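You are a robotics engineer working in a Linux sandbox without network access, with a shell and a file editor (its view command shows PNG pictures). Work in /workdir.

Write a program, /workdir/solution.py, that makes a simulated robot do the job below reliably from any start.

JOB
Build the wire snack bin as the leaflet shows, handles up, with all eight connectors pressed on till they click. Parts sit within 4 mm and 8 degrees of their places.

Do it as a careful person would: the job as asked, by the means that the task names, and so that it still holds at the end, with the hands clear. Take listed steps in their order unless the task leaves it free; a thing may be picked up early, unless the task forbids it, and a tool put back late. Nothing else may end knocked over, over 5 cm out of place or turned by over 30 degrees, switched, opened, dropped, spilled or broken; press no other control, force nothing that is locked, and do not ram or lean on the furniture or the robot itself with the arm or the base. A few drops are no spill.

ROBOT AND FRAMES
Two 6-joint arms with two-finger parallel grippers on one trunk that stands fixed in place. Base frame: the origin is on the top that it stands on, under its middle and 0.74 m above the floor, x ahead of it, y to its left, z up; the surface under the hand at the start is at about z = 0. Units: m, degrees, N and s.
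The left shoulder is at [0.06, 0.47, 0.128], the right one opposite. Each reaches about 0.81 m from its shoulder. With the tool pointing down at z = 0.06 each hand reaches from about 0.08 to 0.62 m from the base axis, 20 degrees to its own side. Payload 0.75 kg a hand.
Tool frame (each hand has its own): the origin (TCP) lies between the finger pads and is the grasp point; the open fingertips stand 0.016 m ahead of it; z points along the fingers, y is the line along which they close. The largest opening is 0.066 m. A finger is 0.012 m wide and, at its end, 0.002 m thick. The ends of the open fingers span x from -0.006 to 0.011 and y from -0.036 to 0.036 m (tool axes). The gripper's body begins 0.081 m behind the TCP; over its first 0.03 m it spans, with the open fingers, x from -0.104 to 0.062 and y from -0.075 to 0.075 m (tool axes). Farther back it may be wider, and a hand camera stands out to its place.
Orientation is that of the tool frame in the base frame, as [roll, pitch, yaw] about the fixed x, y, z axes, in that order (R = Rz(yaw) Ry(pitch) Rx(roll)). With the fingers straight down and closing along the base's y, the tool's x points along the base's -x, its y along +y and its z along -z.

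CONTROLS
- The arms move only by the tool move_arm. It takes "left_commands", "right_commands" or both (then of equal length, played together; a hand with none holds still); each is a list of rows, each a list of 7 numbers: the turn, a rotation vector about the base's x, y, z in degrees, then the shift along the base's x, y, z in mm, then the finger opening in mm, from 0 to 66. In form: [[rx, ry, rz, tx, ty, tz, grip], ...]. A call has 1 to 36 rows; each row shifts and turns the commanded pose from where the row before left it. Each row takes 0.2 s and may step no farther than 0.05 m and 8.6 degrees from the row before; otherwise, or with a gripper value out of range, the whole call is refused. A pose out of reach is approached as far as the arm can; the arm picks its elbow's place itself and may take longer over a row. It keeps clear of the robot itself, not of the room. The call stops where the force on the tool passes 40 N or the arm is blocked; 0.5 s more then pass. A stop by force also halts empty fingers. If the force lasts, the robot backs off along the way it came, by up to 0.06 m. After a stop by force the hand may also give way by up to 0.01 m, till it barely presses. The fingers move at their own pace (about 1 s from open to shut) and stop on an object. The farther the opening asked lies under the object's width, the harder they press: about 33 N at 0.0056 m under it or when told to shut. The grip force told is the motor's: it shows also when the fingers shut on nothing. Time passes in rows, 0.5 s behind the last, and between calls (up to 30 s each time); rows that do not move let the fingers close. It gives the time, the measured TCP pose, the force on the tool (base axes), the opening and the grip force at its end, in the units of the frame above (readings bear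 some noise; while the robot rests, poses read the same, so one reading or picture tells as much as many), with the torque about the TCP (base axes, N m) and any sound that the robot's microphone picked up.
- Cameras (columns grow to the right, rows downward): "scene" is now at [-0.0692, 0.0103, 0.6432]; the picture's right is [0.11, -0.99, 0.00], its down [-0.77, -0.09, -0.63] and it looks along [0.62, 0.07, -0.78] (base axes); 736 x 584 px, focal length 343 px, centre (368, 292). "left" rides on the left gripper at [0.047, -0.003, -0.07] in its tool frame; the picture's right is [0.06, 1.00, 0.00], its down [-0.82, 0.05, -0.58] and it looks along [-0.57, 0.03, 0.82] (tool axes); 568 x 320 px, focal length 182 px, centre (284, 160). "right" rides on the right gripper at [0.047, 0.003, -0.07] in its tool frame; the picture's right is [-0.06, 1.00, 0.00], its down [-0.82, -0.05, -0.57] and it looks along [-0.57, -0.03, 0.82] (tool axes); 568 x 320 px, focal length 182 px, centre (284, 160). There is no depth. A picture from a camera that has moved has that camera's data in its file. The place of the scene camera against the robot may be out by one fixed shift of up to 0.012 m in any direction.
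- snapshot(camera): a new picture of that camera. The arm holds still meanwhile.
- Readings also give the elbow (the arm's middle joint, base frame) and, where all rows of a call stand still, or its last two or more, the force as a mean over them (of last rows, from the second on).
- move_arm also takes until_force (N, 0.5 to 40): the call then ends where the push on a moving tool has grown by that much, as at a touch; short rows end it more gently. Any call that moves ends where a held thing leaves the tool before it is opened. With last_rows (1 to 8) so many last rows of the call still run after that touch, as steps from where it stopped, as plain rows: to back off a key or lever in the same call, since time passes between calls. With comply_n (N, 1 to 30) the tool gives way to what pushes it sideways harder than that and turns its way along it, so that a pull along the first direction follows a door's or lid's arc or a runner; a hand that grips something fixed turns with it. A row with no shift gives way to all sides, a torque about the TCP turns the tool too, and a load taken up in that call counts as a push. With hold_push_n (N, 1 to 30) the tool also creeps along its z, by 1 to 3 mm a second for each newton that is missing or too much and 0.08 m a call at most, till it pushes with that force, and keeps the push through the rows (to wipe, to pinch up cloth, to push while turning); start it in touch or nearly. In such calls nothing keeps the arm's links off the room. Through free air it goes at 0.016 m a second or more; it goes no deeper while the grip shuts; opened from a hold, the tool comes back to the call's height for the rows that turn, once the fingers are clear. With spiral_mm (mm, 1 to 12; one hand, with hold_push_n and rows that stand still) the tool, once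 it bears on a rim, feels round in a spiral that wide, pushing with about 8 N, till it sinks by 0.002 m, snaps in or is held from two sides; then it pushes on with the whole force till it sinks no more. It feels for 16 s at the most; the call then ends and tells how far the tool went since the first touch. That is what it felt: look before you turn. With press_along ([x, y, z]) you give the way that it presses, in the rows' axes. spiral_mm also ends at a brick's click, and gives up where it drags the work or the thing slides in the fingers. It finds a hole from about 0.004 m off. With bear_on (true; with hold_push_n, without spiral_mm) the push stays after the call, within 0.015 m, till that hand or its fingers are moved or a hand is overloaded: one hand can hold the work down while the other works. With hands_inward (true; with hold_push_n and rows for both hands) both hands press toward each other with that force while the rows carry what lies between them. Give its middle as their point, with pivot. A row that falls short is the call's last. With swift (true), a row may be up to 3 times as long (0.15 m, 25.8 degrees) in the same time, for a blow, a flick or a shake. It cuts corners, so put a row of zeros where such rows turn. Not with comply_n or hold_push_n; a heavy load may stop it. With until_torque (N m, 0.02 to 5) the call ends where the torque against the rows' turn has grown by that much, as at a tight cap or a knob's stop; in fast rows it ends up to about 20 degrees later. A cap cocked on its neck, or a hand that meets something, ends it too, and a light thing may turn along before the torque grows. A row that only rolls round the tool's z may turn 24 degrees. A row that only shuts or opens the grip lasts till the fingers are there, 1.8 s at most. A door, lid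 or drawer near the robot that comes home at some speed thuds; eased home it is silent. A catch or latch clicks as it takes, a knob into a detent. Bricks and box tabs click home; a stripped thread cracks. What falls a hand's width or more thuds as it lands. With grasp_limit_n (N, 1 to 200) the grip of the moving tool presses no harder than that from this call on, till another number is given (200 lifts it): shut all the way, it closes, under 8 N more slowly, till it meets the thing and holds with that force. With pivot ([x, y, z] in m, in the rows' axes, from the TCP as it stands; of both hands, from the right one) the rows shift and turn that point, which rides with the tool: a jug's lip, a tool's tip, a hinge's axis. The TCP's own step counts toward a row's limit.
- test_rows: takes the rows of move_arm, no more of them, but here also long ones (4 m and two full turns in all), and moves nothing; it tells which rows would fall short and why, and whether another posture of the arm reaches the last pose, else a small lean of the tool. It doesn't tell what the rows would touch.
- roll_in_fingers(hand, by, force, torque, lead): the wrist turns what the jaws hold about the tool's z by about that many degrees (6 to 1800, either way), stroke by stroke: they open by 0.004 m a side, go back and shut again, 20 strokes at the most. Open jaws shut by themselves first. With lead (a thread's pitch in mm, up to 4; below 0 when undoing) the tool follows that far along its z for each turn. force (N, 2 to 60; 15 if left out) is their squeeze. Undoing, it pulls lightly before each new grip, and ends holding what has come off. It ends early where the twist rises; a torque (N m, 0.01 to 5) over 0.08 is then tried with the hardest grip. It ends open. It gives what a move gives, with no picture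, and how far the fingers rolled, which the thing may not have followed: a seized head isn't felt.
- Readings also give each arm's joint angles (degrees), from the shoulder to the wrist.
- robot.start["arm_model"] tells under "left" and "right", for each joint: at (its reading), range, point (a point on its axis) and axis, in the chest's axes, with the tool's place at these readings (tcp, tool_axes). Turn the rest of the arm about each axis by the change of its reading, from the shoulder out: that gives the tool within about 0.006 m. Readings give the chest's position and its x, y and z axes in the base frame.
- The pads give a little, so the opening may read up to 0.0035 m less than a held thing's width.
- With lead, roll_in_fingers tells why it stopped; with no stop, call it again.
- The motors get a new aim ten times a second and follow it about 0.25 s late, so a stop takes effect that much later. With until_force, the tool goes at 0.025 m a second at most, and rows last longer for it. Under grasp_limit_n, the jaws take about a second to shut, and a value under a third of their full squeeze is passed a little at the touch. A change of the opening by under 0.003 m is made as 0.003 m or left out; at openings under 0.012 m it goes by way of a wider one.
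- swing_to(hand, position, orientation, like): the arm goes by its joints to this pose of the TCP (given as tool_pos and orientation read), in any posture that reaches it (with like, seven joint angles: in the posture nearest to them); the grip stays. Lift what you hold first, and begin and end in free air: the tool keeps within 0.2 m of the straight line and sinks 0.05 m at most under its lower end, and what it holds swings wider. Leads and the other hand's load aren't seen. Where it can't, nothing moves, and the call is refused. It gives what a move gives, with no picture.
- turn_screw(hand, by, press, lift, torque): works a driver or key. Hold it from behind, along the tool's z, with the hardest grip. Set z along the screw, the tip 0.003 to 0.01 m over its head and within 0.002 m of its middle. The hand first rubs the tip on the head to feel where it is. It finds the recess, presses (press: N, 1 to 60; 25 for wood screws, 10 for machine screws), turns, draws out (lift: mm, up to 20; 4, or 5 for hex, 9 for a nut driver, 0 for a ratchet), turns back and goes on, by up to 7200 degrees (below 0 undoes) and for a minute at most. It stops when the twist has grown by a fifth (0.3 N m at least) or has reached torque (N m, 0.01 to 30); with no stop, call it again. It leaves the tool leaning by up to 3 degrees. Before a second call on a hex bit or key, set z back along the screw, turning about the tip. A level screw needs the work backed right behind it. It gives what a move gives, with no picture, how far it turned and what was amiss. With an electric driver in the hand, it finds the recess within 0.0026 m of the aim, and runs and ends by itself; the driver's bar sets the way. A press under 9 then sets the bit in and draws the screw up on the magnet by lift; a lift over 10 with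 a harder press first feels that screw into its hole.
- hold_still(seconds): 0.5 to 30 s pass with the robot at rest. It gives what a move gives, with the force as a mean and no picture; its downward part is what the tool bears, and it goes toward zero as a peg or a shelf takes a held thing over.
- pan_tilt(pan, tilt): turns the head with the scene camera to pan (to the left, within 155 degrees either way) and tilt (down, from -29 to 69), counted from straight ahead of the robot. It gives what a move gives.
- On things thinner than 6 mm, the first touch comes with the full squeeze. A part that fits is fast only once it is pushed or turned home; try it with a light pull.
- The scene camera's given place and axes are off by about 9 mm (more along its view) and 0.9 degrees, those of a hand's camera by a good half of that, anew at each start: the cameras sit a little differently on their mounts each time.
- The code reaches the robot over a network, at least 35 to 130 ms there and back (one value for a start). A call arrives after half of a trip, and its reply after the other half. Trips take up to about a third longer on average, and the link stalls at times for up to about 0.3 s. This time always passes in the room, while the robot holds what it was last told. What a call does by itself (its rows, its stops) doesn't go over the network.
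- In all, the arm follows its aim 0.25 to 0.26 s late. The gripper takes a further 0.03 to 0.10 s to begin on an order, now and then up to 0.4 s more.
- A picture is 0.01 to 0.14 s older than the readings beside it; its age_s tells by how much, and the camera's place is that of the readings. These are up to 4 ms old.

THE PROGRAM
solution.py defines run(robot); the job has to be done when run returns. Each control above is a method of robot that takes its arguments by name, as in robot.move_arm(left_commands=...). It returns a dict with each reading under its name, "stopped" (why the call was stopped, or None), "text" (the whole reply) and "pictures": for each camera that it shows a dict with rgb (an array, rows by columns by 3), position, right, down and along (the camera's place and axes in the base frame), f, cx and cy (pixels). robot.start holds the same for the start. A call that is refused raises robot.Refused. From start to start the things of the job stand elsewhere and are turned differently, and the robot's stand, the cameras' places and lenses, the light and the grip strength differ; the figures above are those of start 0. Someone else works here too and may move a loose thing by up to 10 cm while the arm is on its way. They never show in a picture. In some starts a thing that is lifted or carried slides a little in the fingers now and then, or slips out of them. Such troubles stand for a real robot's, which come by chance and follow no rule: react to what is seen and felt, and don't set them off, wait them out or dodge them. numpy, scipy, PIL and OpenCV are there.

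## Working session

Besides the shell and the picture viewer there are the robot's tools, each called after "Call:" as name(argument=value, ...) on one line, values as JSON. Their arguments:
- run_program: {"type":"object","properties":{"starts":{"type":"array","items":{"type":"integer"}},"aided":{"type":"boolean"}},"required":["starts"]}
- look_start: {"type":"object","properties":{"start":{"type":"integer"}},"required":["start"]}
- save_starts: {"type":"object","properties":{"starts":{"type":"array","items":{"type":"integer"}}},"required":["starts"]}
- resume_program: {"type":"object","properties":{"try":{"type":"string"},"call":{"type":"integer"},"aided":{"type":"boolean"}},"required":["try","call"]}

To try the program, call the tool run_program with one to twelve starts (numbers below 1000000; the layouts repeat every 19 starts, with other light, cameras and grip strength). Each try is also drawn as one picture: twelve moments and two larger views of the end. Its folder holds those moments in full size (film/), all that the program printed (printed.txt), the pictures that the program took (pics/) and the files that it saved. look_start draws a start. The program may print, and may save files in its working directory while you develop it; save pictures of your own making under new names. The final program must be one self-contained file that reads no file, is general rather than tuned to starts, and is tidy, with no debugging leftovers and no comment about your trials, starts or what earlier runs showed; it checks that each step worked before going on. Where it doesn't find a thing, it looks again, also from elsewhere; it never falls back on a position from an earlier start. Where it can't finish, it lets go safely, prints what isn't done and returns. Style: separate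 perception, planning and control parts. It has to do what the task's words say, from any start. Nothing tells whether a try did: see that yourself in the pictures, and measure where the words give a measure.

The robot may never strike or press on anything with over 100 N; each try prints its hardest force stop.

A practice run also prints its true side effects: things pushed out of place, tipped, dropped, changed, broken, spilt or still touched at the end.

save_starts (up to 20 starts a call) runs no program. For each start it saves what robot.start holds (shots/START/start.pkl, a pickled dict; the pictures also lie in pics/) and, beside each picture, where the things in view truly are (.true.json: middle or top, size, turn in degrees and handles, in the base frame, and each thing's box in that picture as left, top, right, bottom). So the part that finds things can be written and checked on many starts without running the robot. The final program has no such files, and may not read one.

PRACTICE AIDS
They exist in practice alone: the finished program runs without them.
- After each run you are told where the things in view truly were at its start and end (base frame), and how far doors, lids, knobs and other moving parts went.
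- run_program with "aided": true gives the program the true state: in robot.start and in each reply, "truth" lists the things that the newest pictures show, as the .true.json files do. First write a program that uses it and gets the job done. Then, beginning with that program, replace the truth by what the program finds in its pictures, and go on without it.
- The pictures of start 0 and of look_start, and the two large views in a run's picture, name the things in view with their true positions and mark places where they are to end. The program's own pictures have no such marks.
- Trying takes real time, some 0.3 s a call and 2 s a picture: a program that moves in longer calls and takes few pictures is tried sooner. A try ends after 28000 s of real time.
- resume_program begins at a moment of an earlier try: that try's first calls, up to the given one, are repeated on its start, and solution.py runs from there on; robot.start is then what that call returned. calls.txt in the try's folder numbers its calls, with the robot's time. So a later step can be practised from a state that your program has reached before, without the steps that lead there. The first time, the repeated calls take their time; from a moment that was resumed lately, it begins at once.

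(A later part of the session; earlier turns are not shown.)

```bash
cd /workdir && cat src/30_vision.py src/32_fingers.py src/33_plan.py src/34_floor.py src/36_connectors.py
```

```text
# ---------------------------------------------------------------------------
# Perception: laying line models of known parts over pictures
# ---------------------------------------------------------------------------

DARK_EDGE, ANY_EDGE = 0.0, -1.0  # a mark is one of these, or a dark wire of a given radius
GLARE = 0.45  # pixels by which the bright side of an edge spreads over the dark one


class View:
    """One picture, the true pose of its camera, and the pixels that the own hand hides."""

    def __init__(self, picture, name):
        self.name = name
        self.rgb = picture["rgb"].astype(np.float32)
        self.grey = self.rgb @ np.float32([0.5, 0.4, 0.1])
        self.focal = picture["f"]
        self.centre = np.array([picture["cx"], picture["cy"]]) - 0.5
        self.told = self.camera = camera_pose(picture)
        self.hidden = np.zeros(self.grey.shape, bool)

    @property
    def eye(self):
        return self.camera[:3, 3]

    def project(self, points):
        local = (points - self.eye) @ self.camera[:3, :3]
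        depth = np.maximum(local[..., 2], 1e-3)
        return self.centre + self.focal * local[..., :2] / depth[..., None], depth

    def ray(self, pixels):
        flat_part = (np.asarray(pixels, float) - self.centre) / self.focal
        return np.insert(flat_part, 2, 1.0, axis=-1) @ self.camera[:3, :3].T

    def at_height(self, pixels, z):
        ray = self.ray(pixels)
        return self.eye + ray * ((z - self.eye[2]) / ray[..., 2])[..., None]

    def shows(self, pixels):
        rows, columns = self.hidden.shape
        u, v = np.moveaxis(np.rint(np.clip(pixels, -1, 1e4)).astype(int), -1, 0)
        inside = (u >= 2) & (u < columns - 2) & (v >= 2) & (v < rows - 2)
        return inside & ~self.hidden[np.clip(v, 0, rows - 1), np.clip(u, 0, columns - 1)]


def sample(image, pixels):
    """Image values at an array of pixel positions of any shape."""
    spots = np.asarray(pixels, np.float32).reshape(-1, 2)
    padded = np.pad(spots, ((0, -len(spots) % 1024), (0, 0))).reshape(-1, 1024, 2)
    values = cv2.remap(image, padded, None, cv2.INTER_LINEAR, borderMode=cv2.BORDER_REPLICATE)
    values = values.reshape((-1,) + image.shape[2:])[:len(spots)]
    return values.reshape(pixels.shape[:-1] + image.shape[2:])


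def marks(points, along, outward, kind):
    """Rows of a line model: point, direction of the line, its outer side, kind of mark."""
    points = np.asarray(points, float).reshape(-1, 3)
    return np.c_[points, np.broadcast_to(along, points.shape),
                 np.broadcast_to(outward, points.shape), np.full(len(points), kind)]


def line(a, b, kind, outward=(0, 0, 0), step=0.005):
    a, b = np.array(a, float), np.array(b, float)
    count = max(2, int(norm(b - a) / step))
    return marks(a + np.outer((np.arange(count) + 0.5) / count, b - a), (b - a) / norm(b - a),
                 outward, kind)


def spokes(count):
    angles = np.arange(count) * 2 * np.pi / count
    return np.c_[np.cos(angles), np.sin(angles), np.zeros(count)]


def rim(eye, centre, radius, height, kind, count=40):
    """The round parts of the outline of an upright cylinder, seen from above."""
    out = spokes(count)
    points = centre + radius * out
    points[((eye - points) * out).sum(1) < 0, 2] += height
    return marks(points, np.cross(UP, out), out, kind)


def carried(T, model):
    R = T[:3, :3].T
    return np.c_[place(T, model[:, :3]), model[:, 3:6] @ R, model[:, 6:9] @ R, model[:, 9]]


def follow_marks(view, model, reach):
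    """Seeks each mark across its line: that direction, the pixel found, weight, in sight."""
    pixels, depth = view.project(model[:, :3])
    along = view.project(model[:, :3] + 1e-4 * model[:, 3:6])[0] - pixels
    along /= norm(along)[:, None] + 1e-12
    across = along[:, ::-1] * [-1, 1]
    outward = view.project(model[:, :3] + 1e-4 * model[:, 6:9])[0] - pixels
    across[(outward * across).sum(1) < 0] *= -1
    offsets = span(reach, 0.5)
    track = pixels[:, None] + offsets[:, None] * across[:, None]

    def beside(image, rows, distance):
        spots = track[rows] + (np.reshape(distance, (-1, 1)) * across[rows])[:, None]
        return sum(sample(image, spots + k * along[rows, None]) for k in (-1, 0, 1)) / 3

    response = np.zeros(track.shape[:2])
    rows = model[:, 9] > 0
    if rows.any():
        half = np.maximum(model[rows, 9] * view.focal / depth[rows], 0.5)
        a, b = beside(view.grey, rows, -half - 1.2), beside(view.grey, rows, half + 1.2)
        core = (beside(view.grey, rows, -0.6 * half) + beside(view.grey, rows, 0.6 * half)) / 2
        response[rows] = ((a + b) / 2 - core - 0.25 * abs(a - b)) / ((a + b) / 2 + 10)
        response[rows] /= np.clip(3 * half - 0.5, 1, 4)[:, None]  # thick wires have to be darker
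    rows = model[:, 9] == DARK_EDGE
    if rows.any():
        a, b = beside(view.grey, rows, -0.8), beside(view.grey, rows, 0.8)
        response[rows] = (b - a) / (b.max(1, keepdims=True) + 10)
    rows = model[:, 9] == ANY_EDGE
    if rows.any():
        a, b = beside(view.rgb, rows, -0.8), beside(view.rgb, rows, 0.8)
        response[rows] = norm(b - a) / (np.maximum(a, b).max((1, 2))[:, None] + 10)
    best = np.argmax((response * np.exp(-0.25 * (offsets / reach) ** 2))[:, 1:-1], 1) + 1
    a, b, c = (response[np.arange(len(model)), best + k] for k in (-1, 0, 1))
    offset = offsets[best] + np.clip(0.25 * (a - c) / np.minimum(a - 2 * b + c, -1e-6), -0.5, 0.5)
    found = pixels + (offset + GLARE * (model[:, 9] == DARK_EDGE))[:, None] * across
    seen = view.shows(pixels) & view.shows(found) & (depth > 0.015)
    return across, found, np.clip((b - 0.04) / 0.15, 0, 1) * (b >= a) * (b >= c) * seen, seen


@dataclass
class Match:
    pose: np.ndarray
    information: np.ndarray
    count: int  # marks that lie on their lines in the pictures
    share: float  # of the marks in sight


def match(views, shape, guess, prior, reaches, start=None, noise=0.4):
    """Refines the pose of a shape (a function from the eye's place to a line model)."""
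    T = guess if start is None else start
    for reach in reaches:
        found = []
        for view in views:
            model = shape((view.eye - T[:3, 3]) @ T[:3, :3])
            found.append((view, model[:, :3], *follow_marks(view, carried(T, model), reach)))
        for tolerance in np.array([0.3, 0.15, 0.15]) * reach:
            information, pull, count = prior.copy(), -prior @ gap(guess, T), 0
            for view, points, across, pixels, weight, _ in found:
                arms = points @ T[:3, :3].T
                now, depth = view.project(arms + T[:3, 3])
                miss = ((pixels - now) * across).sum(1)
                slope = np.c_[across * view.focal, -(across * (now - view.centre)).sum(1)]
                slope = slope / depth[:, None] @ view.camera[:3, :3].T
                slope = np.c_[np.cross(arms, slope), slope]
                trust = weight / (1 + (miss / tolerance) ** 2) / noise ** 2
                information += (slope * trust[:, None]).T @ slope
                pull += slope.T @ (trust * miss)
                count += int(((weight > 0.15) & (abs(miss) < 0.7)).sum())
            T = nudged(T, np.linalg.solve(information, pull))
    return Match(T, information, count, count / max(sum(f[-1].sum() for f in found), 1))


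def best_match(views, shape, guess, prior, reaches, starts):
    """The best of the matches that begin at several poses."""
    return max((match(views, shape, guess, prior, reaches, start) for start in starts),
               key=lambda found: found.share * np.sqrt(found.count))
# The inner and the upper edge of a finger as its camera sees them, and what else it covers.
FINGER_EDGES = np.array([[-1.4, 0.0, 16], [-21.8, 5.6, -40], [8.2, 1.6, 16], [13.8, 13.8, -12]]) / 1000
FINGER_COVER = np.array([[8.2, 0, 16], [-1.4, 0, 16], [-34, 9, -72], [16.2, 19, -24],
                         [26, 5, -42], [26, 30, -42], [30, 30, -62], [30, 6, -62]]) / 1000


def match_fingers(view, mount, opening):
    """The tool frame in a hand camera's picture, for a rough pose of the camera on the hand."""
    model = []
    for side, (a, b, c, d) in zip((1, -1), both_fingers(FINGER_EDGES, opening)):
        model += [line(a, b, DARK_EDGE, (-1, -side, 0), 0.003),
                  line(c, d, DARK_EDGE, (1, side, 0), 0.002)]
    view = copy(view)
    view.camera, view.hidden = mount, np.zeros_like(view.hidden)
    return match([view], lambda eye: np.vstack(model), np.eye(4), leeway(1, 6),
                 (30, 20, 12, 6, 3, 2))


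def hide_fingers(view, tool, opening):
    cover = np.zeros(view.hidden.shape, np.uint8)
    for points in both_fingers(FINGER_COVER, opening):
        pixels = np.clip(view.project(place(tool, points))[0], -3000, 3000).astype(np.int32)
        cv2.fillConvexPoly(cover, cv2.convexHull(pixels), 1)
    view.hidden = cv2.dilate(cover, np.ones((7, 7))) > 0


def hide_balls(view, centres, radii):
    cover = view.hidden.astype(np.uint8)
    pixels, depth = view.project(centres)
    sizes = view.focal * radii * norm(centres - view.eye) / depth ** 2
    for pixel, size in zip(pixels[depth > 1.5 * radii], sizes[depth > 1.5 * radii]):
        cv2.circle(cover, np.rint(pixel).astype(int), int(size + 1), 1, -1)
    view.hidden = cover > 0
class PlanView:
    """A picture laid on a level plane, to seek flat patterns in; its rows run along x."""

    def __init__(self, view, centre, reach, half, z, cell):
        self.steps = span(round(half / cell) * cell, cell)
        steps = span(reach + half, cell)
        self.points = grid(centre[0] + steps, centre[1] + steps, z).reshape(len(steps), -1, 3)
        pixels, depth = view.project(self.points)
        self.seen = view.shows(pixels) & (depth > 0.01)
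        self.rgb = sample(view.rgb, pixels) * self.seen[..., None]

    def seek(self, image, pattern, yaws):
        """Where the pattern (inner and outer weights at local points) fits best at each yaw."""
        size, found = len(self.steps), []
        for yaw in yaws:
            local = grid(self.steps, self.steps) @ turn(2, yaw)[:2, :2]
            inner, outer = pattern(local.reshape(size, size, 2))
            weights = inner / inner.sum() - 1.3 * outer / outer.sum()
            score = cv2.matchTemplate(np.float32(image), np.float32(weights), cv2.TM_CCORR)
            i, j = np.unravel_index(score.argmax(), score.shape)
            found.append((score[i, j], *self.points[i + size // 2, j + size // 2, :2], yaw))
        return [flat(*row[1:]) for row in sorted(found, reverse=True)]


LYING_FLAT = leeway([0.2, 0.2, 5], [15, 15, 1])


def find_rectangle(view, size, centre, reach, yaws, sides=4):
    """A pale tray or plate on the wood; with three sides, the one toward +x may be hidden."""
    half = np.array(size[:2]) / 2
    plan = PlanView(view, centre, reach, norm(half) + 0.03, size[2], 0.005)
    blue = plan.rgb[..., 2] / (plan.rgb[..., 0] + 1)
    wood = np.percentile(blue[plan.seen], 30)
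    pale = np.clip((blue - wood) / (0.9 - wood) * 2 - 1, -1, 1) * (plan.rgb[..., 0] > 70)

    def pattern(local):
        out = (abs(local) - half).max(-1)
        counts = (local[..., 0] < 0.5 * half[0]) | (sides == 4)
        return 1.0 * ((out < 0) & (out > -0.025) & counts), 1.0 * ((out > 0) & (out < 0.025) & counts)

    corners = np.c_[half * [[1, 1], [-1, 1], [-1, -1], [1, -1]], np.full(4, size[2])]
    model = np.vstack([line(corners[i], corners[(i + 1) % 4], ANY_EDGE, step=0.01)
                       for i in range(sides)])
    found = match([view], lambda eye: model, plan.seek(pale, pattern, yaws)[0], LYING_FLAT, (4, 3, 2))
    return levelled(found.pose) if found.share > 0.35 else None
def floor_shape(eye, feet=(), mesh=True):
    """Line model of the floor panel: discs (some with feet on), frame and, if asked, mesh."""
    model = []
    for corner, stud in enumerate(STUDS):
        disc = rim(eye, stud, RADIUS, DISC_HEIGHT, DARK_EDGE)
        outer = (abs(disc[:, :2]) > abs(stud[:2]) + 0.002).any(1)
        model.append(disc[outer & ((disc[:, 2] == 0) | (corner not in feet))])
    for s in (-1, 1):
        model.append(line([-0.088, s * 0.07265, 0.0035], [0.088, s * 0.07265, 0.0035], WIRE))
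        model.append(line([s * 0.10775, -0.053, 0.0035], [s * 0.10775, 0.053, 0.0035], WIRE))
    if mesh:
        pitch = np.array([0.0144, 0.0146, 1])
        model.append(marks(grid(span(6.5, 1), span(4.5, 1), 0.004) * pitch, (0, 1, 0), 0, 0.0007))
        model.append(marks(grid(span(7, 1), span(4, 1), 0.004) * pitch, (1, 0, 0), 0, 0.0007))
    model = np.vstack(model)
    model = model[norm(abs(model[:, :2]) - STUDS[0, :2]) > RADIUS - 0.0005]
    for corner in feet:
        model = model[~behind(eye, model[:, :3], STUDS[corner], DISC_HEIGHT + FOOT.height)]
    return model


def behind(eye, points, centre, height):
    """Which low points a connector standing at `centre` hides from an eye above."""
    run = (eye - points)[:, :2] * (height / max(eye[2], height))
    along = np.clip(((centre - points)[:, :2] * run).sum(1) / (run ** 2).sum(1), 0, 1)
    return (along > 0) & (norm((points - centre)[:, :2] + along[:, None] * run) < RADIUS + 0.001)


def floor_pattern(local):
    to_disc = norm(abs(local) - STUDS[0, :2]) - RADIUS
    to_frame = (abs(local) - STUDS[0, :2]).max(-1)
    outside = np.minimum(to_disc, to_frame)
    return (1.0 * (to_disc < 0) + (abs(to_frame + 0.002) < 0.003) + 0.1 * (to_frame < 0),
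            1.0 * ((outside > 0.003) & (outside < 0.012)))


def seek_floor(view, centre, reach, yaws):
    """Rough poses of the floor panel within `reach` of a point, the likeliest first."""
    plan = PlanView(view, centre, reach, 0.165, 0.004, 0.003)
    red = plan.rgb[..., 0]
    around = cv2.morphologyEx(red, cv2.MORPH_CLOSE, np.ones((19, 19)))
    dark = np.minimum((around - red) / (around + 20), 0.5) * plan.seen
    return plan.seek(cv2.GaussianBlur(dark, (0, 0), 0.8), floor_pattern, yaws)


def match_floor(view, guesses, prior, feet=()):
    """The floor panel's pose in a hand camera's picture, or None where no guess leads to it."""
    best = None
    for guess in guesses:
        for reaches in (4, 3, 2), (12, 8, 5, 3, 2):
            outline = match([view], partial(floor_shape, feet=feet, mesh=False), guess, prior, reaches)
            found = match([view], partial(floor_shape, feet=feet), guess, prior, (2, 1.5),
                          outline.pose)
            if outline.count > 50 and outline.share > 0.7 and found.share > 0.7:
                best = found if best is None or found.count > best.count else best
    return best
def connector_outline(kind, eye):
    """Line model of a connector's rims and sides, whatever its turn about its axis."""
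    edge = DARK_EDGE if kind is FOOT else ANY_EDGE
    out = spokes(48)
    facing = out @ eye > RADIUS
    model = [marks(RADIUS * out[rows] + z * UP, np.cross(UP, out[rows]), out[rows], edge)
             for rows, z in ((facing, 0), (~facing | (kind is TOP), kind.rim))]
    away = norm(eye[:2])
    if away > 1.5 * RADIUS:
        for angle in np.arctan2(eye[1], eye[0]) + np.array([-1, 1]) * np.arccos(RADIUS / away):
            side = turn(2, angle)[:, 0]
            model.append(line(RADIUS * side + 0.003 * UP, RADIUS * side + (kind.rim - 0.003) * UP,
                              edge, side, 0.003))
    return np.vstack(model)


def slot_edges(kind, eye):
    """Line model of the mouths of those slots that face the eye."""
    model = [np.zeros((0, 10))]
    for angle, way in product(np.arange(4) * np.pi / 2, (-1, 1)):
        out, round_it, _ = turn(2, angle + way * WIRE / RADIUS).T
        sight = eye - RADIUS * out - np.mean(kind.slots) * UP
        if sight @ out > max(0.25 * norm(sight[:2]), 0.12 * norm(sight)):
            a, b = (RADIUS * out + z * UP for z in np.add(kind.slots, [0.002, -0.002]))
            model.append(line(a, b, DARK_EDGE if kind is FOOT else ANY_EDGE, way * round_it, 0.0015))
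    return np.vstack(model)


def connector_shape(kind, eye):
    outline = connector_outline(kind, eye)
    notched = (abs(outline[:, :2]).min(1) < 0.0055) & (outline[:, 2] == kind.rim * (kind is FOOT))
    return np.vstack([outline[~notched], slot_edges(kind, eye)])


def slot_yaw(views, kind, T):
    """The turn about its axis that lays a connector's slots best on edges, and how well."""
    yaws, scores = span(45, 2)[1:] * DEG, []
    for yaw in yaws:
        turned, total, count = T @ flat(0, 0, yaw), 0, 4
        for view in views:
            model = slot_edges(kind, (view.eye - T[:3, 3]) @ turned[:3, :3])
            if len(model):
                _, _, weight, seen = follow_marks(view, carried(turned, model), 1.5)
                total, count = total + weight.sum(), count + seen.sum()
        scores.append(total / count)
    scores = np.array(scores)
    scores = (2 * scores + np.roll(scores, 1) + np.roll(scores, -1)) / 4
    return yaws[scores.argmax()], scores.max() - np.median(scores)


def seek_connectors(views, spots):
    """Those spots where the pictures that show them have the outline of an upright connector."""
    total, seen = np.zeros((2, len(spots))), np.zeros(len(spots))
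    for view in views:
        image = cv2.GaussianBlur(np.log(view.rgb + 20), (0, 0), 1.0)
        slopes = [cv2.Sobel(image, cv2.CV_32F, *order) / 8 for order in ((1, 0), (0, 1))]
        rows = np.flatnonzero(view.shows(view.project(spots + 0.016 * UP)[0]))
        seen[rows] += 1
        for (k, kind), out in product(enumerate((FOOT, TOP)), spokes(20)):
            points = spots[rows] + RADIUS * out
            points[:, 2] += kind.rim * ((view.eye - points) @ out < 0)
            pixels = view.project(points)[0]
            along = view.project(points + 0.001 * np.cross(UP, out))[0] - pixels
            along /= norm(along)[:, None] + 1e-9
            du, dv = (sample(slope, pixels) for slope in slopes)
            across = norm(du * along[:, 1:] - dv * along[:, :1])
            lengthwise = norm(du * along[:, :1] + dv * along[:, 1:])
            total[k, rows] += np.tanh((across - lengthwise) / 0.04) * view.shows(pixels) / 20
    score, found = total.max(0) / (seen + 0.5), []
    while score.max() > 0.2 and len(found) < 20:
        found.append(spots[score.argmax()])
        score[norm(spots - found[-1]) < 1.6 * RADIUS] = 0
    return [flat(x, y, 0, z) for x, y, z in found]


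def connector_kind(views, T):
    """A foot is black and a top connector grey, against what lies around it."""
    ratios = []
    for view in views:
        top, around = (view.project(place(T, spokes(16) * radius + z * UP))[0]
                       for radius, z in ((0.011, 0.029), (0.035, 0)))
        if view.shows(top).all():
            ratios.append(np.median(sample(view.grey, top))
                          / np.percentile(sample(view.grey, around), 80))
    return FOOT if ratios and min(ratios) < 0.36 else TOP


def match_connector(views, kind, guess, prior, tries=0):
    """A connector's pose, or None."""
    found = best_match(views, partial(connector_outline, kind), guess, prior, (5, 3, 2),
                       scatter(guess, prior, tries))
    if found.share < 0.45:
        return None
    yaw, contrast = slot_yaw(views, kind, found.pose)
    spin = flat(0, 0, yaw)
    found = match(views, partial(connector_shape, kind), guess @ spin, prior, (2, 2),
                  found.pose @ spin)
    return found if contrast > 0.12 and found.count > 25 and found.share > 0.6 else None
```

```bash
cd /workdir && cat src/37_panels.py src/40_calibration.py src/45_eyes.py src/60_control.py
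```

```text
def panel_outline(kind, eye):
    """Line model of a wall panel seen nearly edge-on, when it looks like one dark band."""
    half, top = kind.length / 2 - WIRE, kind.height - WIRE
    corners = np.array([[-half, 0, WIRE], [half, 0, WIRE], [half, 0, top], [-half, 0, top]])
    model = [np.zeros((0, 10))]
    for a, b, side in ((corners[i - 1], corners[i], side) for i in range(4) for side in (-1, 1)):
        out = side * np.cross(b - a, eye - a)
        out /= norm(out) + 1e-12
        if ((corners - eye) @ out / norm(corners - eye) < 0.5 * WIRE / norm(a - eye)).all():
            edge = line(a + WIRE * out, b + WIRE * out, DARK_EDGE, out)
            model.append(edge[(abs(edge[:, 0]) > 0.04) | (edge[:, 2] < 0.05) | (kind.handle == 0)])
    return np.vstack(model)


def panel_shape(kind, eye, mesh=True):
    """Line model of a wall panel: frame, handle and, if the eye sees its face, mesh."""
    half, top = kind.length / 2 - WIRE, kind.height - WIRE
    facing = abs(eye[1]) / norm(eye - [0, 0, top / 2])
    if facing < 0.15:
        return panel_outline(kind, eye)
    model = [line((-half + 0.003, 0, z), (half - 0.003, 0, z), WIRE) for z in (WIRE, top)]
    model += [line((x, 0, 0.005), (x, 0, top - 0.003), WIRE, step=0.004) for x in (-half, half)]
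    if kind.handle:
        bar = top + kind.handle
        model += [line((x, 0, top + 0.004), (x, 0, bar - 0.007), WIRE, step=0.003) for x in (-0.03, 0.03)]
        model.append(line((-0.022, 0, bar), (0.022, 0, bar), WIRE, step=0.004))
    if mesh and facing > 0.35:
        xs, zs = np.linspace(-half, half, 2 * round(half / 0.007) + 1), np.linspace(WIRE, top, 17)
        model.append(marks(grid(xs[2:-1:2], 0, zs[1::2]), UP, 0, 0.0007))
        model.append(marks(grid(xs[1::2], 0, zs[2:-1:2]), (1, 0, 0), 0, 0.0007))
    return np.vstack(model)


def match_panel(views, kind, guess, prior, starts, reaches=(5, 3, 2)):
    """The best fit of a wall panel near a guess, out of several starting poses."""
    frame = best_match(views, partial(panel_shape, kind, mesh=False), guess, prior, reaches, starts)
    found = match(views, partial(panel_shape, kind), guess, prior, (2, 1.5), frame.pose)
    found.share = frame.share
    return found


def seek_panels(views, rack):
    """The panels that stand in the rack's clips, the surest first."""
    fits = []
    for kind, offset in product((LONG, SHORT), span(0.088, 0.008)):
        guess = rack @ shift(0, offset, TRAY_FLOOR)
        prior = leeway([2, 0.4, 1], [3, 5, 2], guess[:3, :3])
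        starts = [guess @ pose(turn(0, lean)) for lean in (-2 * DEG, 2 * DEG)]
        fits.append((match_panel(views, kind, guess, prior, starts), kind))
    panels = []
    for found, kind in sorted(fits, key=lambda fit: (0.35 - fit[0].share) * (fit[1].length + 0.12)):
        if found.share > 0.48 and all(norm(gap(found.pose, p.pose)[3:]) > 0.03 for p in panels):
            panels.append(Part(kind, found.pose))
    return panels
class Calibration:
    """Fits the errors of the arms and cameras to all sightings of the floor panel and fingers."""

    UNMODELLED = np.linalg.inv(leeway(0.07, 0.3))
    AT_ODDS = 50  # a rise in the squared misfit that noise does not explain

    def __init__(self, rigs):
        self.rigs = rigs
        self.stands = np.zeros((0, 3))  # x, y and yaw of each place where the panel has lain
        self.sightings = []
        self.fingers = {}
        self.cost = 0.0

    def _weight(self, found):
        return np.linalg.cholesky(np.linalg.inv(np.linalg.inv(found.information)
                                                + self.UNMODELLED)).T

    def add_fingers(self, name, mount, found):
        self.fingers[name] = inv(mount) @ found.pose, self._weight(found)
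        self._accept(*self._fit(self.sightings, self.stands))

    def add_floor(self, name, view, found, moved):
        """Takes in a sighting and gives the panel's pose, or None if the sighting cannot be true."""
        elsewhere = np.vstack([self.stands, [*found.pose[:2, 3], yaw_of(found.pose)]])
        for stands in [elsewhere] if moved or not self.sightings else [self.stands, elsewhere]:
            sightings = self.sightings + [(name, view.told, inv(view.camera) @ found.pose,
                                           self._weight(found), len(stands) - 1)]
            values, cost = self._fit(sightings, stands)
            if cost < self.cost + self.AT_ODDS:
                self.sightings = sightings
                self._accept(values, cost)
                return flat(*self.stands[-1])
        return None

    def _split(self, values):
        *errors, stands = np.split(values, np.cumsum([len(r.SPREAD) for r in self.rigs.values()]))
        return dict(zip(self.rigs, errors)), stands.reshape(-1, 3)

    def _accept(self, values, cost):
        errors, self.stands = self._split(values)
        self.cost = cost
        for name, rig in self.rigs.items():
            rig.errors = errors[name]

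    def _fit(self, sightings, stands):
        stacks = {name: [np.array(column) for column in zip(*(s[1:] for s in sightings
                                                              if s[0] == name))]
                  for name in self.rigs if any(s[0] == name for s in sightings)}
        spread = np.concatenate([rig.SPREAD for rig in self.rigs.values()])

        def misses(values):
            errors, places = self._split(values)
            parts = [values[:len(spread)] / spread]
            for name, (told, seen, weight, stand) in stacks.items():
                floors = self.rigs[name].camera(told, errors[name]) @ seen
                parts.append((weight @ gap(flat(*places[stand].T), floors)[..., None]).ravel())
            for name, (seen, weight) in self.fingers.items():
                parts.append(weight @ gap(np.eye(4), self.rigs[name].mount(errors[name]) @ seen))
            return np.concatenate(parts)

        values = np.concatenate([rig.errors for rig in self.rigs.values()] + [stands.ravel()])
        for _ in range(3):
            miss = misses(values)
            slope = np.array([misses(values + step) - miss for step in 1e-6 * np.eye(len(values))])
            step = np.linalg.lstsq(slope.T / 1e-6, -miss, rcond=None)[0]
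            values = values + step
            if abs(step).max() < 0.003:
                break
        return values, (misses(values) ** 2).sum()
class Eyes:
    """Takes pictures and keeps the cameras' calibration and the room's model up to date."""

    ROUGH, FINE = leeway(4, 20), leeway([0.7, 0.7, 2], [6, 6, 3])
    STANDING = leeway([0.4, 0.4, 3], [6, 6, 2.5])

    def __init__(self, robot, hands, room):
        self.robot, self.room = robot, room
        self.hands = {hand.side: hand for hand in hands}
        self.rigs = {"scene": Mast(), **{hand.side: hand.arm for hand in hands}}
        self.calibration = Calibration(self.rigs)

    def snap(self, name):
        picture = self.robot.snapshot(camera=name)["pictures"][name]
        if name in self.hands:
            self.rigs[name].note_mount(self.hands[name].read_pose, camera_pose(picture))
        return self.posed(View(picture, name))

    def posed(self, view):
        """Brings a picture's camera pose and finger mask up to the newest calibration."""
        rig = self.rigs[view.name]
        view.camera = rig.camera(view.told)
        if view.name in self.hands:
            hide_fingers(view, view.camera @ inv(rig.mount()), self.hands[view.name].width)
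        for name, hand in self.hands.items():
            if name != view.name:
                hide_balls(view, *arm_balls(hand.arm, hand.q, hand_balls(hand.width)))
        return view

    def sight_fingers(self, view):
        mount = self.rigs[view.name].mount()
        found = match_fingers(view, mount, self.hands[view.name].width)
        if found.share > 0.85 and view.name not in self.calibration.fingers:
            self.calibration.add_fingers(view.name, mount, found)
            self.posed(view)

    def sight_fixtures(self, view):
        """The leaflet and the trays in a scene picture; says whether all are known by now."""
        room = self.room
        for name, found in (
                ("leaflet", find_rectangle(view, (*LEAFLET[:2], 0.002), (0.2, 0), 0.22,
                                           span(40, 4) * DEG, sides=3)),
                ("tray", find_rectangle(view, TRAY, (0.55, 0.38), 0.18, span(88, 4) * DEG)),
                ("rack", find_rectangle(view, TRAY, (0.52, -0.22), 0.18, span(88, 4) * DEG))):
            if found is not None:
                setattr(room, name, found)
        return all(T is not None for T in (room.leaflet, room.tray, room.rack))

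    def _like_before(self, T):
        """The panel looks the same after a half turn; its corners keep their numbers."""
        before = self.room.floor
        if before is not None and abs(wrap(yaw_of(T) - yaw_of(before))) > np.pi / 2:
            return T @ flat(0, 0, np.pi)
        return T

    def sight_floor(self, view, moved=False, rough=False):
        """Finds the floor panel in a picture, near its last place or else farther off."""
        room, feet, whole, view = self.room, self.room.fitted(FOOT), view, copy(view)
        for hand in self.hands.values():
            if hand.load and hand.load.kind.slots:
                balls = part_balls(hand.load.kind, hand.tool @ hand.load.pose)
                hide_balls(view, balls[:, :3], balls[:, 3])
        if view.name == "scene":
            guess = self._like_before(seek_floor(view, (0.52, 0.05), 0.25, span(88, 4) * DEG)[0])
            found = match([view], partial(floor_shape, feet=feet, mesh=False), guess,
                          leeway(1, 10), (4, 3, 2, 2))
            found = found if found.share > 0.7 else None
        else:
            found = None if rough else match_floor(view, [room.floor], self.FINE, feet)
            if found is None:
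                guesses = seek_floor(view, room.floor[:2, 3], 0.13,
                                     yaw_of(room.floor) + span(45, 3) * DEG)
                found = match_floor(view, guesses[:3], self.ROUGH if rough else self.FINE, feet)
        floor = found and self.calibration.add_floor(view.name, view, found, moved)
        if floor is None:
            return False
        room.floor = floor
        self.posed(whole)
        return True

    def sight_connectors(self, views):
        """Lists the loose connectors anew from several pictures of the tray and its surroundings."""
        room, found = self.room, []
        for guess in seek_connectors(views, room.free_spots()):
            kind = connector_kind(views, guess)
            fit = match_connector(views, kind, guess, self.STANDING)
            if fit and all(norm(gap(fit.pose, p.pose)[3:]) > 1.5 * RADIUS for _, p in found):
                found.append((fit.share, Part(kind, fit.pose)))
        found.sort(key=lambda entry: -entry[0])
        room.loose = [part for part in room.loose if not part.kind.slots]
        for kind in FOOT, TOP:
            room.loose += [part for _, part in found if part.kind is kind][:4 - len(room.fitted(kind))]

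    def sight_connector(self, view, part):
        """Measures a loose connector afresh; says whether it is still where it was."""
        found = match_connector([view], part.kind, part.pose, self.STANDING, 20)
        if found:
            part.pose = levelled(found.pose, found.pose[2, 3])
        return bool(found)

    def sight_held_connector(self, view):
        hand = self.hands[view.name]
        tool = view.camera @ inv(hand.arm.mount())
        level = turn(2, yaw_of(tool))
        prior = leeway([1, 3, 3], [2.5, 0.5, 2.5], level)
        found = match_connector([view], hand.load.kind, tool @ hand.load.pose, prior, 40)
        if found:
            hand.load.pose = inv(tool) @ found.pose
        return bool(found)

    def sight_panels(self, views):
        """Lists the panels in the rack anew."""
        room, found = self.room, seek_panels(views, self.room.rack)
        room.loose = [part for part in room.loose if part.kind.slots]
        for kind in LONG, SHORT:
            room.loose += [part for part in found if part.kind is kind][:2 - len(room.fitted(kind))]

    def sight_panel(self, views, part):
        """Measures a panel in the rack afresh; says whether it is still where it was."""
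        prior = leeway([1, 0.4, 0.7], [2, 2, 2], part.pose[:3, :3])
        found = match_panel(views, part.kind, part.pose, prior, scatter(part.pose, prior, 8))
        if found.share > 0.55:
            part.pose = found.pose
        return found.share > 0.55

    def sight_held_panel(self, views, hand):
        """Measures how a panel hangs in the fingers, where it may have swung in its own plane."""
        guess = hand.tool @ hand.load.pose
        prior = about(leeway([1.5, 5, 1], [4, 1, 4], guess[:3, :3]), (hand.tool - guess)[:3, 3])
        found = match_panel(views, hand.load.kind, guess, prior, scatter(guess, prior, 40))
        if found.share > 0.55:
            hand.load.pose = inv(hand.tool) @ found.pose
        return found.share > 0.55

    def sight_wall(self, views, part):
        """Measures a panel that stands in the feet, in the frame of the floor panel."""
        guess = self.room.floor @ part.pose
        prior = leeway([2, 2, 1], [2, 1.5, 5], guess[:3, :3])
        found = match_panel(views, part.kind, guess, prior, scatter(guess, prior, 30))
        if found.share > 0.55:
            part.pose = inv(self.room.floor) @ found.pose
        return found.share > 0.55
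# ---------------------------------------------------------------------------
# Control
# ---------------------------------------------------------------------------


class Trouble(Exception):
    """A step did not work out."""


class Hand:
    """Moves one arm to true poses, making up for the play that friction gives its joints."""

    PLAY = np.array([0.08, 1.15, 0.3, 0.05, 0.1, 0.05]) * DEG
    DOUBT = np.array([0.06, 0.5, 0.17, 0.15, 0.13, 0.1]) * DEG  # of a step that turns a joint back
    STIFFNESS = np.array([5.0, 6.0, 5.0, 2.3, 2.3, 1.0]) / DEG  # N m / rad

    def __init__(self, robot, side):
        self.robot, self.side = robot, side
        self.arm = Arm(robot.start, side)
        self.opening = WIDEST
        self.load = None  # the part in the fingers, posed in the tool frame
        self.clicked = False
        self._note(robot.start)
        self.aim = self.q.copy()
        self.slack = np.zeros(6)  # the way in which each joint was last driven

    def _note(self, reply):
        self.q = self.arm.read_joints(reply)
        self.read_pose = self.arm.read_tool(reply)
        self.width = reply[self.side + "_width"]
        self.force = np.array(reply[self.side + "_ft_force"])
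        self.clicked |= any(sound in str(reply.get("heard")) for sound in ("snap", "click"))

    @property
    def tool(self):
        return self.arm.tool(self.q)

    @property
    def balls(self):
        return hand_balls(max(self.width, self.opening), self.load)

    def send(self, aims, **options):
        """Runs the motors' aim through these joint angles; says whether nothing stopped it."""
        chain = [self.aim]
        for aim in aims:
            step = gap(*self.arm.chain(np.array([chain[-1], aim]))[0])
            count = 1 + int(max(norm(step[:3]) / (6.5 * DEG), norm(step[3:]) / 0.035,
                                abs(aim - chain[-1]).max() / (6 * DEG)))
            chain.extend(np.linspace(chain[-1], aim, count + 1)[1:])
        for first in range(0, len(chain) - 1, 36):
            part = np.array(chain[first:first + 37])
            poses = self.arm.chain(part)[0]
            steps = gap(poses[:-1], poses[1:])
            rows = np.c_[steps[:, :3] / DEG, steps[:, 3:] * 1000,
                         np.full(len(steps), self.opening * 1000)]
            reply = self.robot.move_arm(**{self.side + "_commands": rows.tolist()}, **options)
            self._note(reply)
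            self.aim = part[-1]
            if "commanded pose is now the measured one" in reply["text"] or reply["stopped"]:
                self.aim, self.slack = self.q.copy(), np.zeros(6)
                return False
        return True

    def follow(self, path, **options):
        """Leads the joints through these readings."""
        sag = self.aim - self.q - self.slack * self.PLAY
        aims, last = [], self.q
        for q in path:
            slack = np.where(abs(q - last) > 0.01 * DEG, np.sign(q - last), self.slack)
            if (slack != self.slack).any() and abs(q - last).max() > 2 * DEG:
                aims.append(last + sag + slack * self.PLAY)
            aims.append(q + sag + slack * self.PLAY)
            last, self.slack = q, slack
        return self.send(aims, **options)

    def glide(self, target, step=0.01, **options):
        """Moves the tool along a straight line."""
        way = gap(self.tool, target)
        count = 1 + int(max(norm(way[3:]) / step, norm(way[:3]) / (4 * DEG)))
        poses = nudged(self.tool, np.outer(np.arange(1, count + 1) / count, way))
        path, room = self.arm.joints(poses, self.q)
        if room[-1] < min(-2 * DEG, room[0]):
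            raise Trouble("a straight move leads out of reach")
        return self.follow(path, **options)

    def miss(self, target, point):
        """The turn to the target pose, and the shift that this means for a point on the tool."""
        way = gap(self.tool, target)
        return np.r_[way[:3], way[3:] + np.cross(way[:3], point - self.tool[:3, 3])]

    def nudge(self, target, point, weights):
        """One small step toward a pose; it turns a joint back only where that pays."""
        slope = weights[:, None] * self.arm.jacobian(self.q, point)
        wish = weights * self.miss(target, point) * [0.75, 0.75, 0.75, 0.75, 0.75, 1]
        doubts = (norm(slope.T) * self.DOUBT) ** 2
        best, step = np.inf, None
        for signs in product((1, -1), repeat=6):
            sizes, rest = nnls(slope * signs, wish)
            cost = rest ** 2 + doubts[(signs != self.slack) & (sizes > 0)].sum()
            if cost < best:
                best, step = cost, sizes * signs
        return self.follow([self.q + step])

    def push(self, force, point, spin=0.0):
        """Shifts the motors' aim so that the force on a tool that is held up grows by this much."""
        slope = self.arm.jacobian(self.q, point)
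        return self.send([self.aim + slope[3:].T @ -force / self.STIFFNESS
                          + np.linalg.solve(slope, [0, 0, spin, 0, 0, 0])])

    def grip(self, opening):
        self.opening = opening
        self.send([self.aim])
```

```bash
cd /workdir && cat src/50_planning.py
```

```text
# ---------------------------------------------------------------------------
# Planning
# ---------------------------------------------------------------------------

PARKED = np.array([0, -10, 85, 0, 100, 0]) * DEG


def block(T, size, rounding=0.0):
    """An obstacle standing on the pose T: a box whose upright edges may be rounded."""
    return T @ shift(z=size[2] / 2), np.array(size) / 2 - [rounding, rounding, 0], rounding


def part_blocks(kind, T):
    if kind.slots:
        return [block(T, (kind.length, kind.length, kind.height), RADIUS)]
    handle = [block(T, (0.07, 2 * WIRE, kind.height + kind.handle))] if kind.handle else []
    return [block(T, (kind.length, 2 * WIRE, kind.height))] + handle


def part_balls(kind, T):
    if kind.slots:
        points, radius = np.array([[0, 0, kind.height / 2]]), RADIUS + 0.004
    else:
        along = np.linspace(-0.5, 0.5, 9) * (kind.length - 0.012)
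        points, radius = grid(along, 0, np.linspace(0.006, kind.height - 0.006, 5)), 0.007
        points = np.vstack([points, grid(span(0.026, 0.013), 0, kind.height + kind.handle - 0.006)])
    return np.c_[place(T, points), np.full(len(points), radius)]


def hand_balls(opening, load=None):
    """The hand, and the part that it holds (posed in the tool frame), as balls."""
    rows = [*both_fingers(FINGER_BALLS, opening), BODY_BALLS + [0, 0, 0, 0.003]]
    return np.vstack(rows + ([part_balls(load.kind, load.pose)] if load else []))


def arm_balls(arm, q, hand):
    """Centres (for each posture) and radii of the balls of a hand and of its arm."""
    root, elbow, wrist = np.moveaxis(arm.chain(q)[1][..., 1:4, :], -2, 0)
    links = [elbow + share * (wrist - elbow) for share in (0, 0.2, 0.4, 0.6, 0.8)]
    links += [root + share * (elbow - root) for share in (0.4, 0.7)]
    return (np.concatenate([place(arm.tool(q), hand[:, :3]), np.stack(links, -2)], -2),
            np.r_[hand[:, 3], np.full(len(links), 0.045)])


@dataclass
class Obstacles:
    blocks: list
    balls: tuple = (np.zeros((0, 3)), np.zeros(0))  # of the other arm
    table: bool = True

    def clearance(self, centres, radii):
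        """For each set of balls, how far the nearest is from any obstacle (up to 6 cm)."""
        least = np.minimum(centres[..., 2] - radii if self.table else np.inf,
                           np.full(centres.shape[:-1], 0.06))
        radii = np.broadcast_to(radii, least.shape)
        for T, half, rounding in self.blocks:
            near = norm(centres - T[:3, 3]) - radii < norm(half) + rounding + 0.06
            out = abs((centres[near] - T[:3, 3]) @ T[:3, :3]) - half
            beside = norm(np.maximum(out[:, :2], 0)) + np.minimum(out[:, :2].max(1), 0) - rounding
            distance = (np.hypot(np.maximum(beside, 0), np.maximum(out[:, 2], 0))
                        + np.minimum(np.maximum(beside, out[:, 2]), 0))
            least[near] = np.minimum(least[near], distance - radii[near])
        if len(self.balls[1]):
            apart = cdist(centres.reshape(-1, 3), self.balls[0]) - self.balls[1]
            least = np.minimum(least, apart.min(1).reshape(least.shape) - radii)
        return least.min(-1)


class Room:
    """What is known of the table. Built parts are posed in the frame of the floor panel."""

    def __init__(self):
        self.floor = self.leaflet = self.tray = self.rack = None
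        self.rack_known = False
        self.loose = []
        self.built = {}

    def fitted(self, kind):
        return [seat[1] for seat in self.built if seat[0] is kind]

    def free_spots(self):
        """Places in and around the connector tray where a loose connector may stand."""
        spots = grid(np.arange(-0.34, 0.18, 0.003), span(0.26, 0.003), 0) + self.tray[:3, 3]
        spots[:, 2] = TRAY_FLOOR * (abs(place(inv(self.tray), spots)[:, :2]) < np.array(TRAY[:2]) / 2).all(1)
        taken = Obstacles(self.fixtures()[1:2] + self.bin(self.floor)[:1], table=False)
        return spots[taken.clearance(spots[:, None], np.zeros(1)) > 0.01]

    def fixtures(self):
        board = self.leaflet @ pose(turn(1, -LEAFLET_LEAN), (LEAFLET[0] / 2, 0, 0))
        return [block(board @ shift(x=-0.06), (0.12, LEAFLET[1], LEAFLET[2] / np.cos(LEAFLET_LEAN))),
                block(self.leaflet, (*LEAFLET[:2], 0.01)), block(self.tray, (*TRAY[:2], 0.008)),
                block(self.rack, (*TRAY[:2], 0.022 if self.rack_known else 0.145))]

    def around_bin(self, skip=()):
        return self.fixtures() + [b for part in self.loose if part not in skip
                                  for b in part_blocks(part.kind, part.pose)]

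    def bin(self, floor, skip=()):
        blocks = [block(floor, (*2 * (STUDS[0, :2] + RADIUS), DISC_HEIGHT), RADIUS)]
        blocks += [block(floor @ shift(*stud), (0.01, 0.01, STUD_HEIGHT)) for stud in STUDS]
        return blocks + [b for part in self.built.values() if part not in skip
                         for b in part_blocks(part.kind, floor @ part.pose)]

    def blocks(self, skip=()):
        return self.around_bin(skip) + self.bin(self.floor, skip)


def strain(arm, poses, hand, obstacles, least=0.002, roomy=0.012):
    """Joint angles for tool poses, and a cost that grows near obstacles and joint limits."""
    q, room = arm.joints(poses)
    cost = np.full(room.shape, np.inf)
    reached = room > 3 * DEG
    if reached.any():
        clear = obstacles.clearance(*arm_balls(arm, q[reached], hand))
        cost[reached] = np.where(clear < least, np.inf,
                                 3 * np.clip(1 - clear / roomy, 0, 1) ** 2
                                 + 3 * np.clip(1 - room[reached] / (25 * DEG), 0, 1) ** 2)
    return q, cost


def route(arm, start, goal, hand, obstacles, margin=0.02):
    """Postures to pass through, straight in joint space, or None."""
    ends = obstacles.clearance(*arm_balls(arm, np.array([start, goal]), hand))

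    def asides(q):
        raised, room = arm.joints(pose(t=np.outer([0.04, 0.08, 0.14], UP)) @ arm.tool(q), q)
        drawn = q - np.outer([12, 25, 40], [0, DEG, 0, 0, 0, 0])
        return [q, *raised[room > 3 * DEG], *drawn, np.r_[q[0], PARKED[1:]]]

    def stepped(vias):
        legs = [np.linspace(a, b, 2 + int(abs(b - a).max() / (2 * DEG)))
                for a, b in zip([start] + vias, vias + [goal])]
        return np.vstack(legs)

    options = [[a, b] for a, b in product(asides(start), asides(goal))]
    options.sort(key=lambda vias: abs(np.diff([start, *vias, goal], axis=0)).max(1).sum())
    for vias in options:
        path = stepped(vias)
        centres, radii = arm_balls(arm, path, hand)
        gone = np.r_[0, np.cumsum(norm(np.diff(centres[:, 0], axis=0)))]
        needed = np.minimum(margin, np.minimum(ends[0] + 0.2 * gone,
                                               ends[1] + 0.2 * (gone[-1] - gone)) - 0.002)
        if (obstacles.clearance(centres, radii) >= needed).all():
            return [q for q in vias if q is not start and q is not goal] + [goal]
    return None


def bearing(arm, points):
    out = points - arm.shoulder
    return np.arctan2(out[..., 1], out[..., 0])


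def viewpoints(arm, target, distances, rolls=(0,)):
    """Tool poses whose camera has the target between the fingertips, and their lines of sight."""
    heading, tilt, roll, distance = grid(bearing(arm, target) + span(90, 15) * DEG,
                                         np.arange(-20, 71, 10) * DEG, rolls, distances).T
    R = pointing(heading, tilt) @ turn(2, roll)
    mount = arm.mount()
    sights = R @ mount[:3, :3] @ np.array([0, -0.29, 0.957])
    return pose(R, target - distance[:, None] * sights - R @ mount[:3, 3]), sights


def fresh_view(arm, target, distances, steepness, hand, obstacles, taken, rolls=(0,)):
    """A posture for a picture of the target that differs from the postures already taken."""
    poses, sights = viewpoints(arm, target, distances, rolls)
    down = np.arcsin(-sights[:, 2]) / DEG
    keep = (down > steepness[0]) & (down < steepness[1])
    q, cost = strain(arm, poses[keep], hand, obstacles, 0.04, 0.06)
    cost = cost + abs(q[:, 3]) * 0.2 + abs(q[:, 5]) * 0.2 - 2 * np.sin(down[keep] * DEG)
    if taken:
        cost -= 3 * np.minimum(cdist(q * [3, 2, 2, 1, 1, 0.5], np.array(taken)
                                     * [3, 2, 2, 1, 1, 0.5]).min(1), 1.5)
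    return q[cost.argmin()] if np.isfinite(cost).any() else None


CONNECTOR_OPENING = 0.048
SEAT_HEIGHTS = {FOOT: DISC_HEIGHT, TOP: 0.114, LONG: 0.02, SHORT: 0.02}
BACKED = shift(z=-0.045)  # in the tool frame: where the hand waits and looks before it grips


def connector_seat(kind, corner):
    return shift(*STUDS[corner, :2], SEAT_HEIGHTS[kind])


def connector_grips(kind, step=7.5):
    """Tool poses in a connector's frame, and how little each is liked."""
    heading, tilt, back = grid(np.arange(0, 360, step) * DEG, np.arange(12, 61, 8) * DEG,
                               [0, 0.005]).T
    grips = (pose(pointing(heading, tilt), (kind.height - 0.009) * UP)
             @ pose(t=np.outer(back, -UP)) @ shift(x=-0.002))
    return grips, abs(tilt / DEG - 18) / 20 + 60 * back + 0.3 * np.sin(2 * heading) ** 2


def twist(q):
    """Pressing with a rolled forearm loads its weakest joint."""
    return 0.5 * abs(np.sin(q[..., 3]))


def plan_connector(arm, parts, seat, room, other):
    """The loose connector to fetch, the grip on it and its pose on the seat; None if none works."""
    kind = parts[0].kind
    grips, cost = connector_grips(kind)
    seats = seat @ flat(0, 0, np.arange(4) * np.pi / 2)
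    hand = hand_balls(CONNECTOR_OPENING)
    obstacles = Obstacles(room.blocks(), other)
    q, placing = strain(arm, seats[:, None] @ grips, hand_balls(0.042), obstacles, roomy=0.006)
    placing += twist(q) + strain(arm, shift(z=0.03) @ seats[:, None] @ grips, hand, obstacles)[1]
    cost = cost + placing.min(0)
    usable = np.flatnonzero(np.isfinite(cost))
    best, choice = np.inf, None
    for part in parts if len(usable) else ():
        obstacles = Obstacles(room.blocks([part]), other)
        total = cost[usable] + sum(share * strain(arm, T, hand, obstacles)[1] for share, T in (
            (1.0, part.pose @ grips[usable]), (0.3, part.pose @ grips[usable] @ BACKED),
            (0.3, shift(z=0.05) @ part.pose @ grips[usable])))
        if total.min() < best:
            best, k = total.min(), usable[total.argmin()]
            choice = part, grips[k], inv(seat) @ seats[placing[:, k].argmin()]
    return choice


PANEL_OPENING = 0.03
FAR_BACKED = shift(z=-0.07)  # clears a panel's handle
HALF_TURN = flat(0, 0, np.pi)


def wall_seat(wall):
    """Wall n runs from stud n to the next; its y axis points out of the bin."""
    middle = (STUDS[wall] + STUDS[(wall + 1) % 4]) / 2
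    return flat(*middle[:2], wall * np.pi / 2, SEAT_HEIGHTS[LONG])


def wall_hover(kind):
    """In a wall's frame: where the panel waits. A short one slides in from outside."""
    return shift(0, 0.022 * (kind is SHORT), 0.04)


def panel_grips(kind, alongs, heading, tilts):
    """Tool poses on a panel's top edge, in the panel's frame."""
    along, tilt = grid(alongs, tilts * DEG).T
    return pose(pointing(heading, tilt), grid(along, 0, kind.height - 0.012))


def placing_grips(kind):
    """The left hand's grips on a panel, and how little each is liked."""
    grips = panel_grips(kind, np.linspace(0, kind.length / 2 - 0.02, 4), np.pi, np.arange(10, 60, 8))
    return grips, 25 * grips[:, 0, 3] + np.maximum(np.pi - lean_of(grips) - 25 * DEG, 0) / (30 * DEG)


@dataclass
class Relay:
    """How a panel gets from the rack to its seat."""
    part: Part
    give: np.ndarray  # the right hand's grip, in the panel's frame
    take: np.ndarray  # the left hand's grip
    station: np.ndarray  # the panel's pose when it changes hands
    spin: np.ndarray  # its pose on the seat


def plan_panel(giver, taker, parts, seat, room):
    """The relay for one of the loose panels, or None."""
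    kind, hand = parts[0].kind, hand_balls(PANEL_OPENING)
    gives = panel_grips(kind, [0.014 - kind.length / 2], 0, np.arange(20, 66, 7.5))
    takes, dislike = placing_grips(kind)
    everything = Obstacles(room.blocks())

    def gripping(arm, panels, grips, obstacles):
        held = panels[:, None] @ grips
        q, cost = strain(arm, held, hand, obstacles, 0.006, 0.03)
        return cost + 0.5 * twist(q) + 0.5 * strain(arm, held @ FAR_BACKED, hand, obstacles, 0.006, 0.03)[1]

    spins = np.array([np.eye(4), HALF_TURN])
    placing = (gripping(taker, seat @ spins, takes, everything) + dislike
               + 0.5 * strain(taker, (seat @ wall_hover(kind) @ spins)[:, None] @ takes, hand,
                              everything)[1])
    picking = np.vstack([gripping(giver, part.pose @ spins, gives, Obstacles(room.blocks([part])))
                         for part in parts])
    x, y, yaw, z = grid([0.36, 0.42, 0.48], [-0.08, -0.02, 0.04, 0.1], np.arange(60, 121, 15) * DEG,
                        [0.17, 0.21]).T
    stations, balls = flat(x, y, yaw, z), part_balls(kind, np.eye(4))
    stations = stations[everything.clearance(place(stations, balls[:, :3]), balls[:, 3]) > 0.025]
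    apart = np.array([np.minimum(*(Obstacles([], (place(give, hand[:, :3]), hand[:, 3]), False)
                                   .clearance(place(T, hand[:, :3]), hand[:, 3])
                                   for T in (takes, takes @ FAR_BACKED))) for give in gives])
    total = ((0.5 * gripping(giver, stations, gives, everything) + picking.min(0))[:, :, None]
             + (0.5 * gripping(taker, stations, takes, everything) + placing.min(0))[:, None]
             + np.where(apart < 0.015, np.inf, 40 * np.maximum(0.04 - apart, 0)))
    if not np.isfinite(total).any():
        return None
    station, give, take = np.unravel_index(total.argmin(), total.shape)
    part, spin = divmod(picking[:, give].argmin(), 2)
    parts[part].pose = parts[part].pose @ spins[spin]
    return Relay(parts[part], gives[give], takes[take], stations[station],
                 spins[placing[:, take].argmin()])


def flush(held):
    """A panel's pose in the tool frame, laid into the plane between the pads."""
    normal = np.sign(held[1, 1]) * held[:3, 1]
    T = pose(rotation(np.cross(normal, [0, 1, 0]))) @ held
    T[1, 3] = 0
    return T


def top_seat(room, corner):
    """A top connector's place: over the spot where the two walls, as they stand, would meet."""
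    seat = connector_seat(TOP, corner)
    for wall in corner, (corner - 1) % 4:
        T = room.built[(LONG, SHORT)[wall % 2], wall].pose
        seat[:2, 3] -= T[:2, 1] * (inv(T) @ seat)[1, 3]
    return seat


def footprint(floors):
    points = np.vstack([np.linspace(STUDS[i - 1], STUDS[i], 7)[1:] for i in range(4)])
    return place(floors, points + 0.005 * UP), np.full(len(points), RADIUS)


def fittings():
    """For each of the twelve parts, a choice of tool poses in the floor's frame, with dislikes."""
    for index in range(4):
        for kind, rows in (FOOT, np.s_[:, 1::2, 0]), (TOP, np.s_[1::2, 1:, 1]):
            grips, dislike = connector_grips(kind, 45)
            picked = np.arange(len(grips)).reshape(8, -1, 2)[rows].ravel()
            yield connector_seat(kind, index) @ grips[picked], dislike[picked]
        grips, dislike = placing_grips((LONG, SHORT)[index % 2])
        yield (wall_seat(index) @ np.vstack([grips[::2], HALF_TURN @ grips[::2]]),
               np.tile(dislike[::2], 2))


def site_cost(arm, floors, room):
    """How awkward it is for the arm to build on the floor panel at these poses."""
    leaflet, costs = Obstacles(room.fixtures()[:1]), []
    hand = np.array([[0, 0, -0.1, 0.05], [0, 0, -0.16, 0.043], [0, 0, -0.2, 0.048]])
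    for grips, dislike in fittings():
        cost = np.maximum(*(strain(arm, shift(z=z) @ floors[:, None] @ grips, hand, leaflet,
                                   roomy=0.025)[1] for z in (0, 0.035)))
        costs.append(np.minimum((cost + dislike).min(1), 8))
    return np.max(costs, 0) + 0.2 * np.sum(costs, 0)


def plan_drag(arm, room, other):
    """A foot, a grip on it and the floor panel's way to a better site; None if none is better."""
    around = Obstacles(room.around_bin(), table=False)
    x, y, yaw = *room.floor[:2, 3], yaw_of(room.floor)
    moves = grid(span(0.18, 0.009), span(0.216, 0.009), span(105, 7.5) * DEG)
    moves = moves[x + moves[:, 0] > room.leaflet[0, 3] + 0.18]
    floors = flat(*(moves + [x, y, yaw]).T)
    clear = around.clearance(*footprint(floors))
    far = norm(place(floors, STUDS) - arm.shoulder).max(1) + np.where(clear < 0.008, np.inf, 0)
    rows = np.argsort(far)[:900]
    rows = np.r_[rows[:300], rows[300::2]]
    moves = moves[rows]
    cost = (site_cost(arm, floors[rows], room) + 40 * np.maximum(0.02 - clear[rows], 0)
            + 0.1 * abs(moves[:, 2]))
    now = site_cost(arm, room.floor[None], room)[0]
    needed = min(0.008, around.clearance(*footprint(room.floor[None]))[0] - 0.002)
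    grips, dislike = (values[::2] for values in connector_grips(FOOT))
    share = np.linspace(0, 1, 21)[:, None]
    tried = 0
    for k in np.argsort(cost):
        if cost[k] > now - 0.3 or tried == 40:
            break
        for shifting, turning in (share, share), (share ** 2, share ** 0.5), (share ** 0.5, share ** 2):
            way = flat(*([x, y, yaw] + moves[k] * np.c_[shifting, shifting, turning]).T)
            if around.clearance(*footprint(way)).min() < needed:
                continue
            tried += 1
            for corner in room.fitted(FOOT):
                held = way[::5, None] @ room.built[FOOT, corner].pose @ grips
                held = np.concatenate([held, held[[0, -1]] @ BACKED])
                q, costs = strain(arm, held, hand_balls(CONNECTOR_OPENING),
                                  Obstacles(room.around_bin(), other), 0.005)
                costs = dislike + costs.max(0) + np.where(
                    abs(np.diff(q[:5], axis=0)).max((0, 2)) > 60 * DEG, np.inf, 0)
                if costs.min() < 5:
                    return corner, grips[costs.argmin()], way
            break
    return None
```

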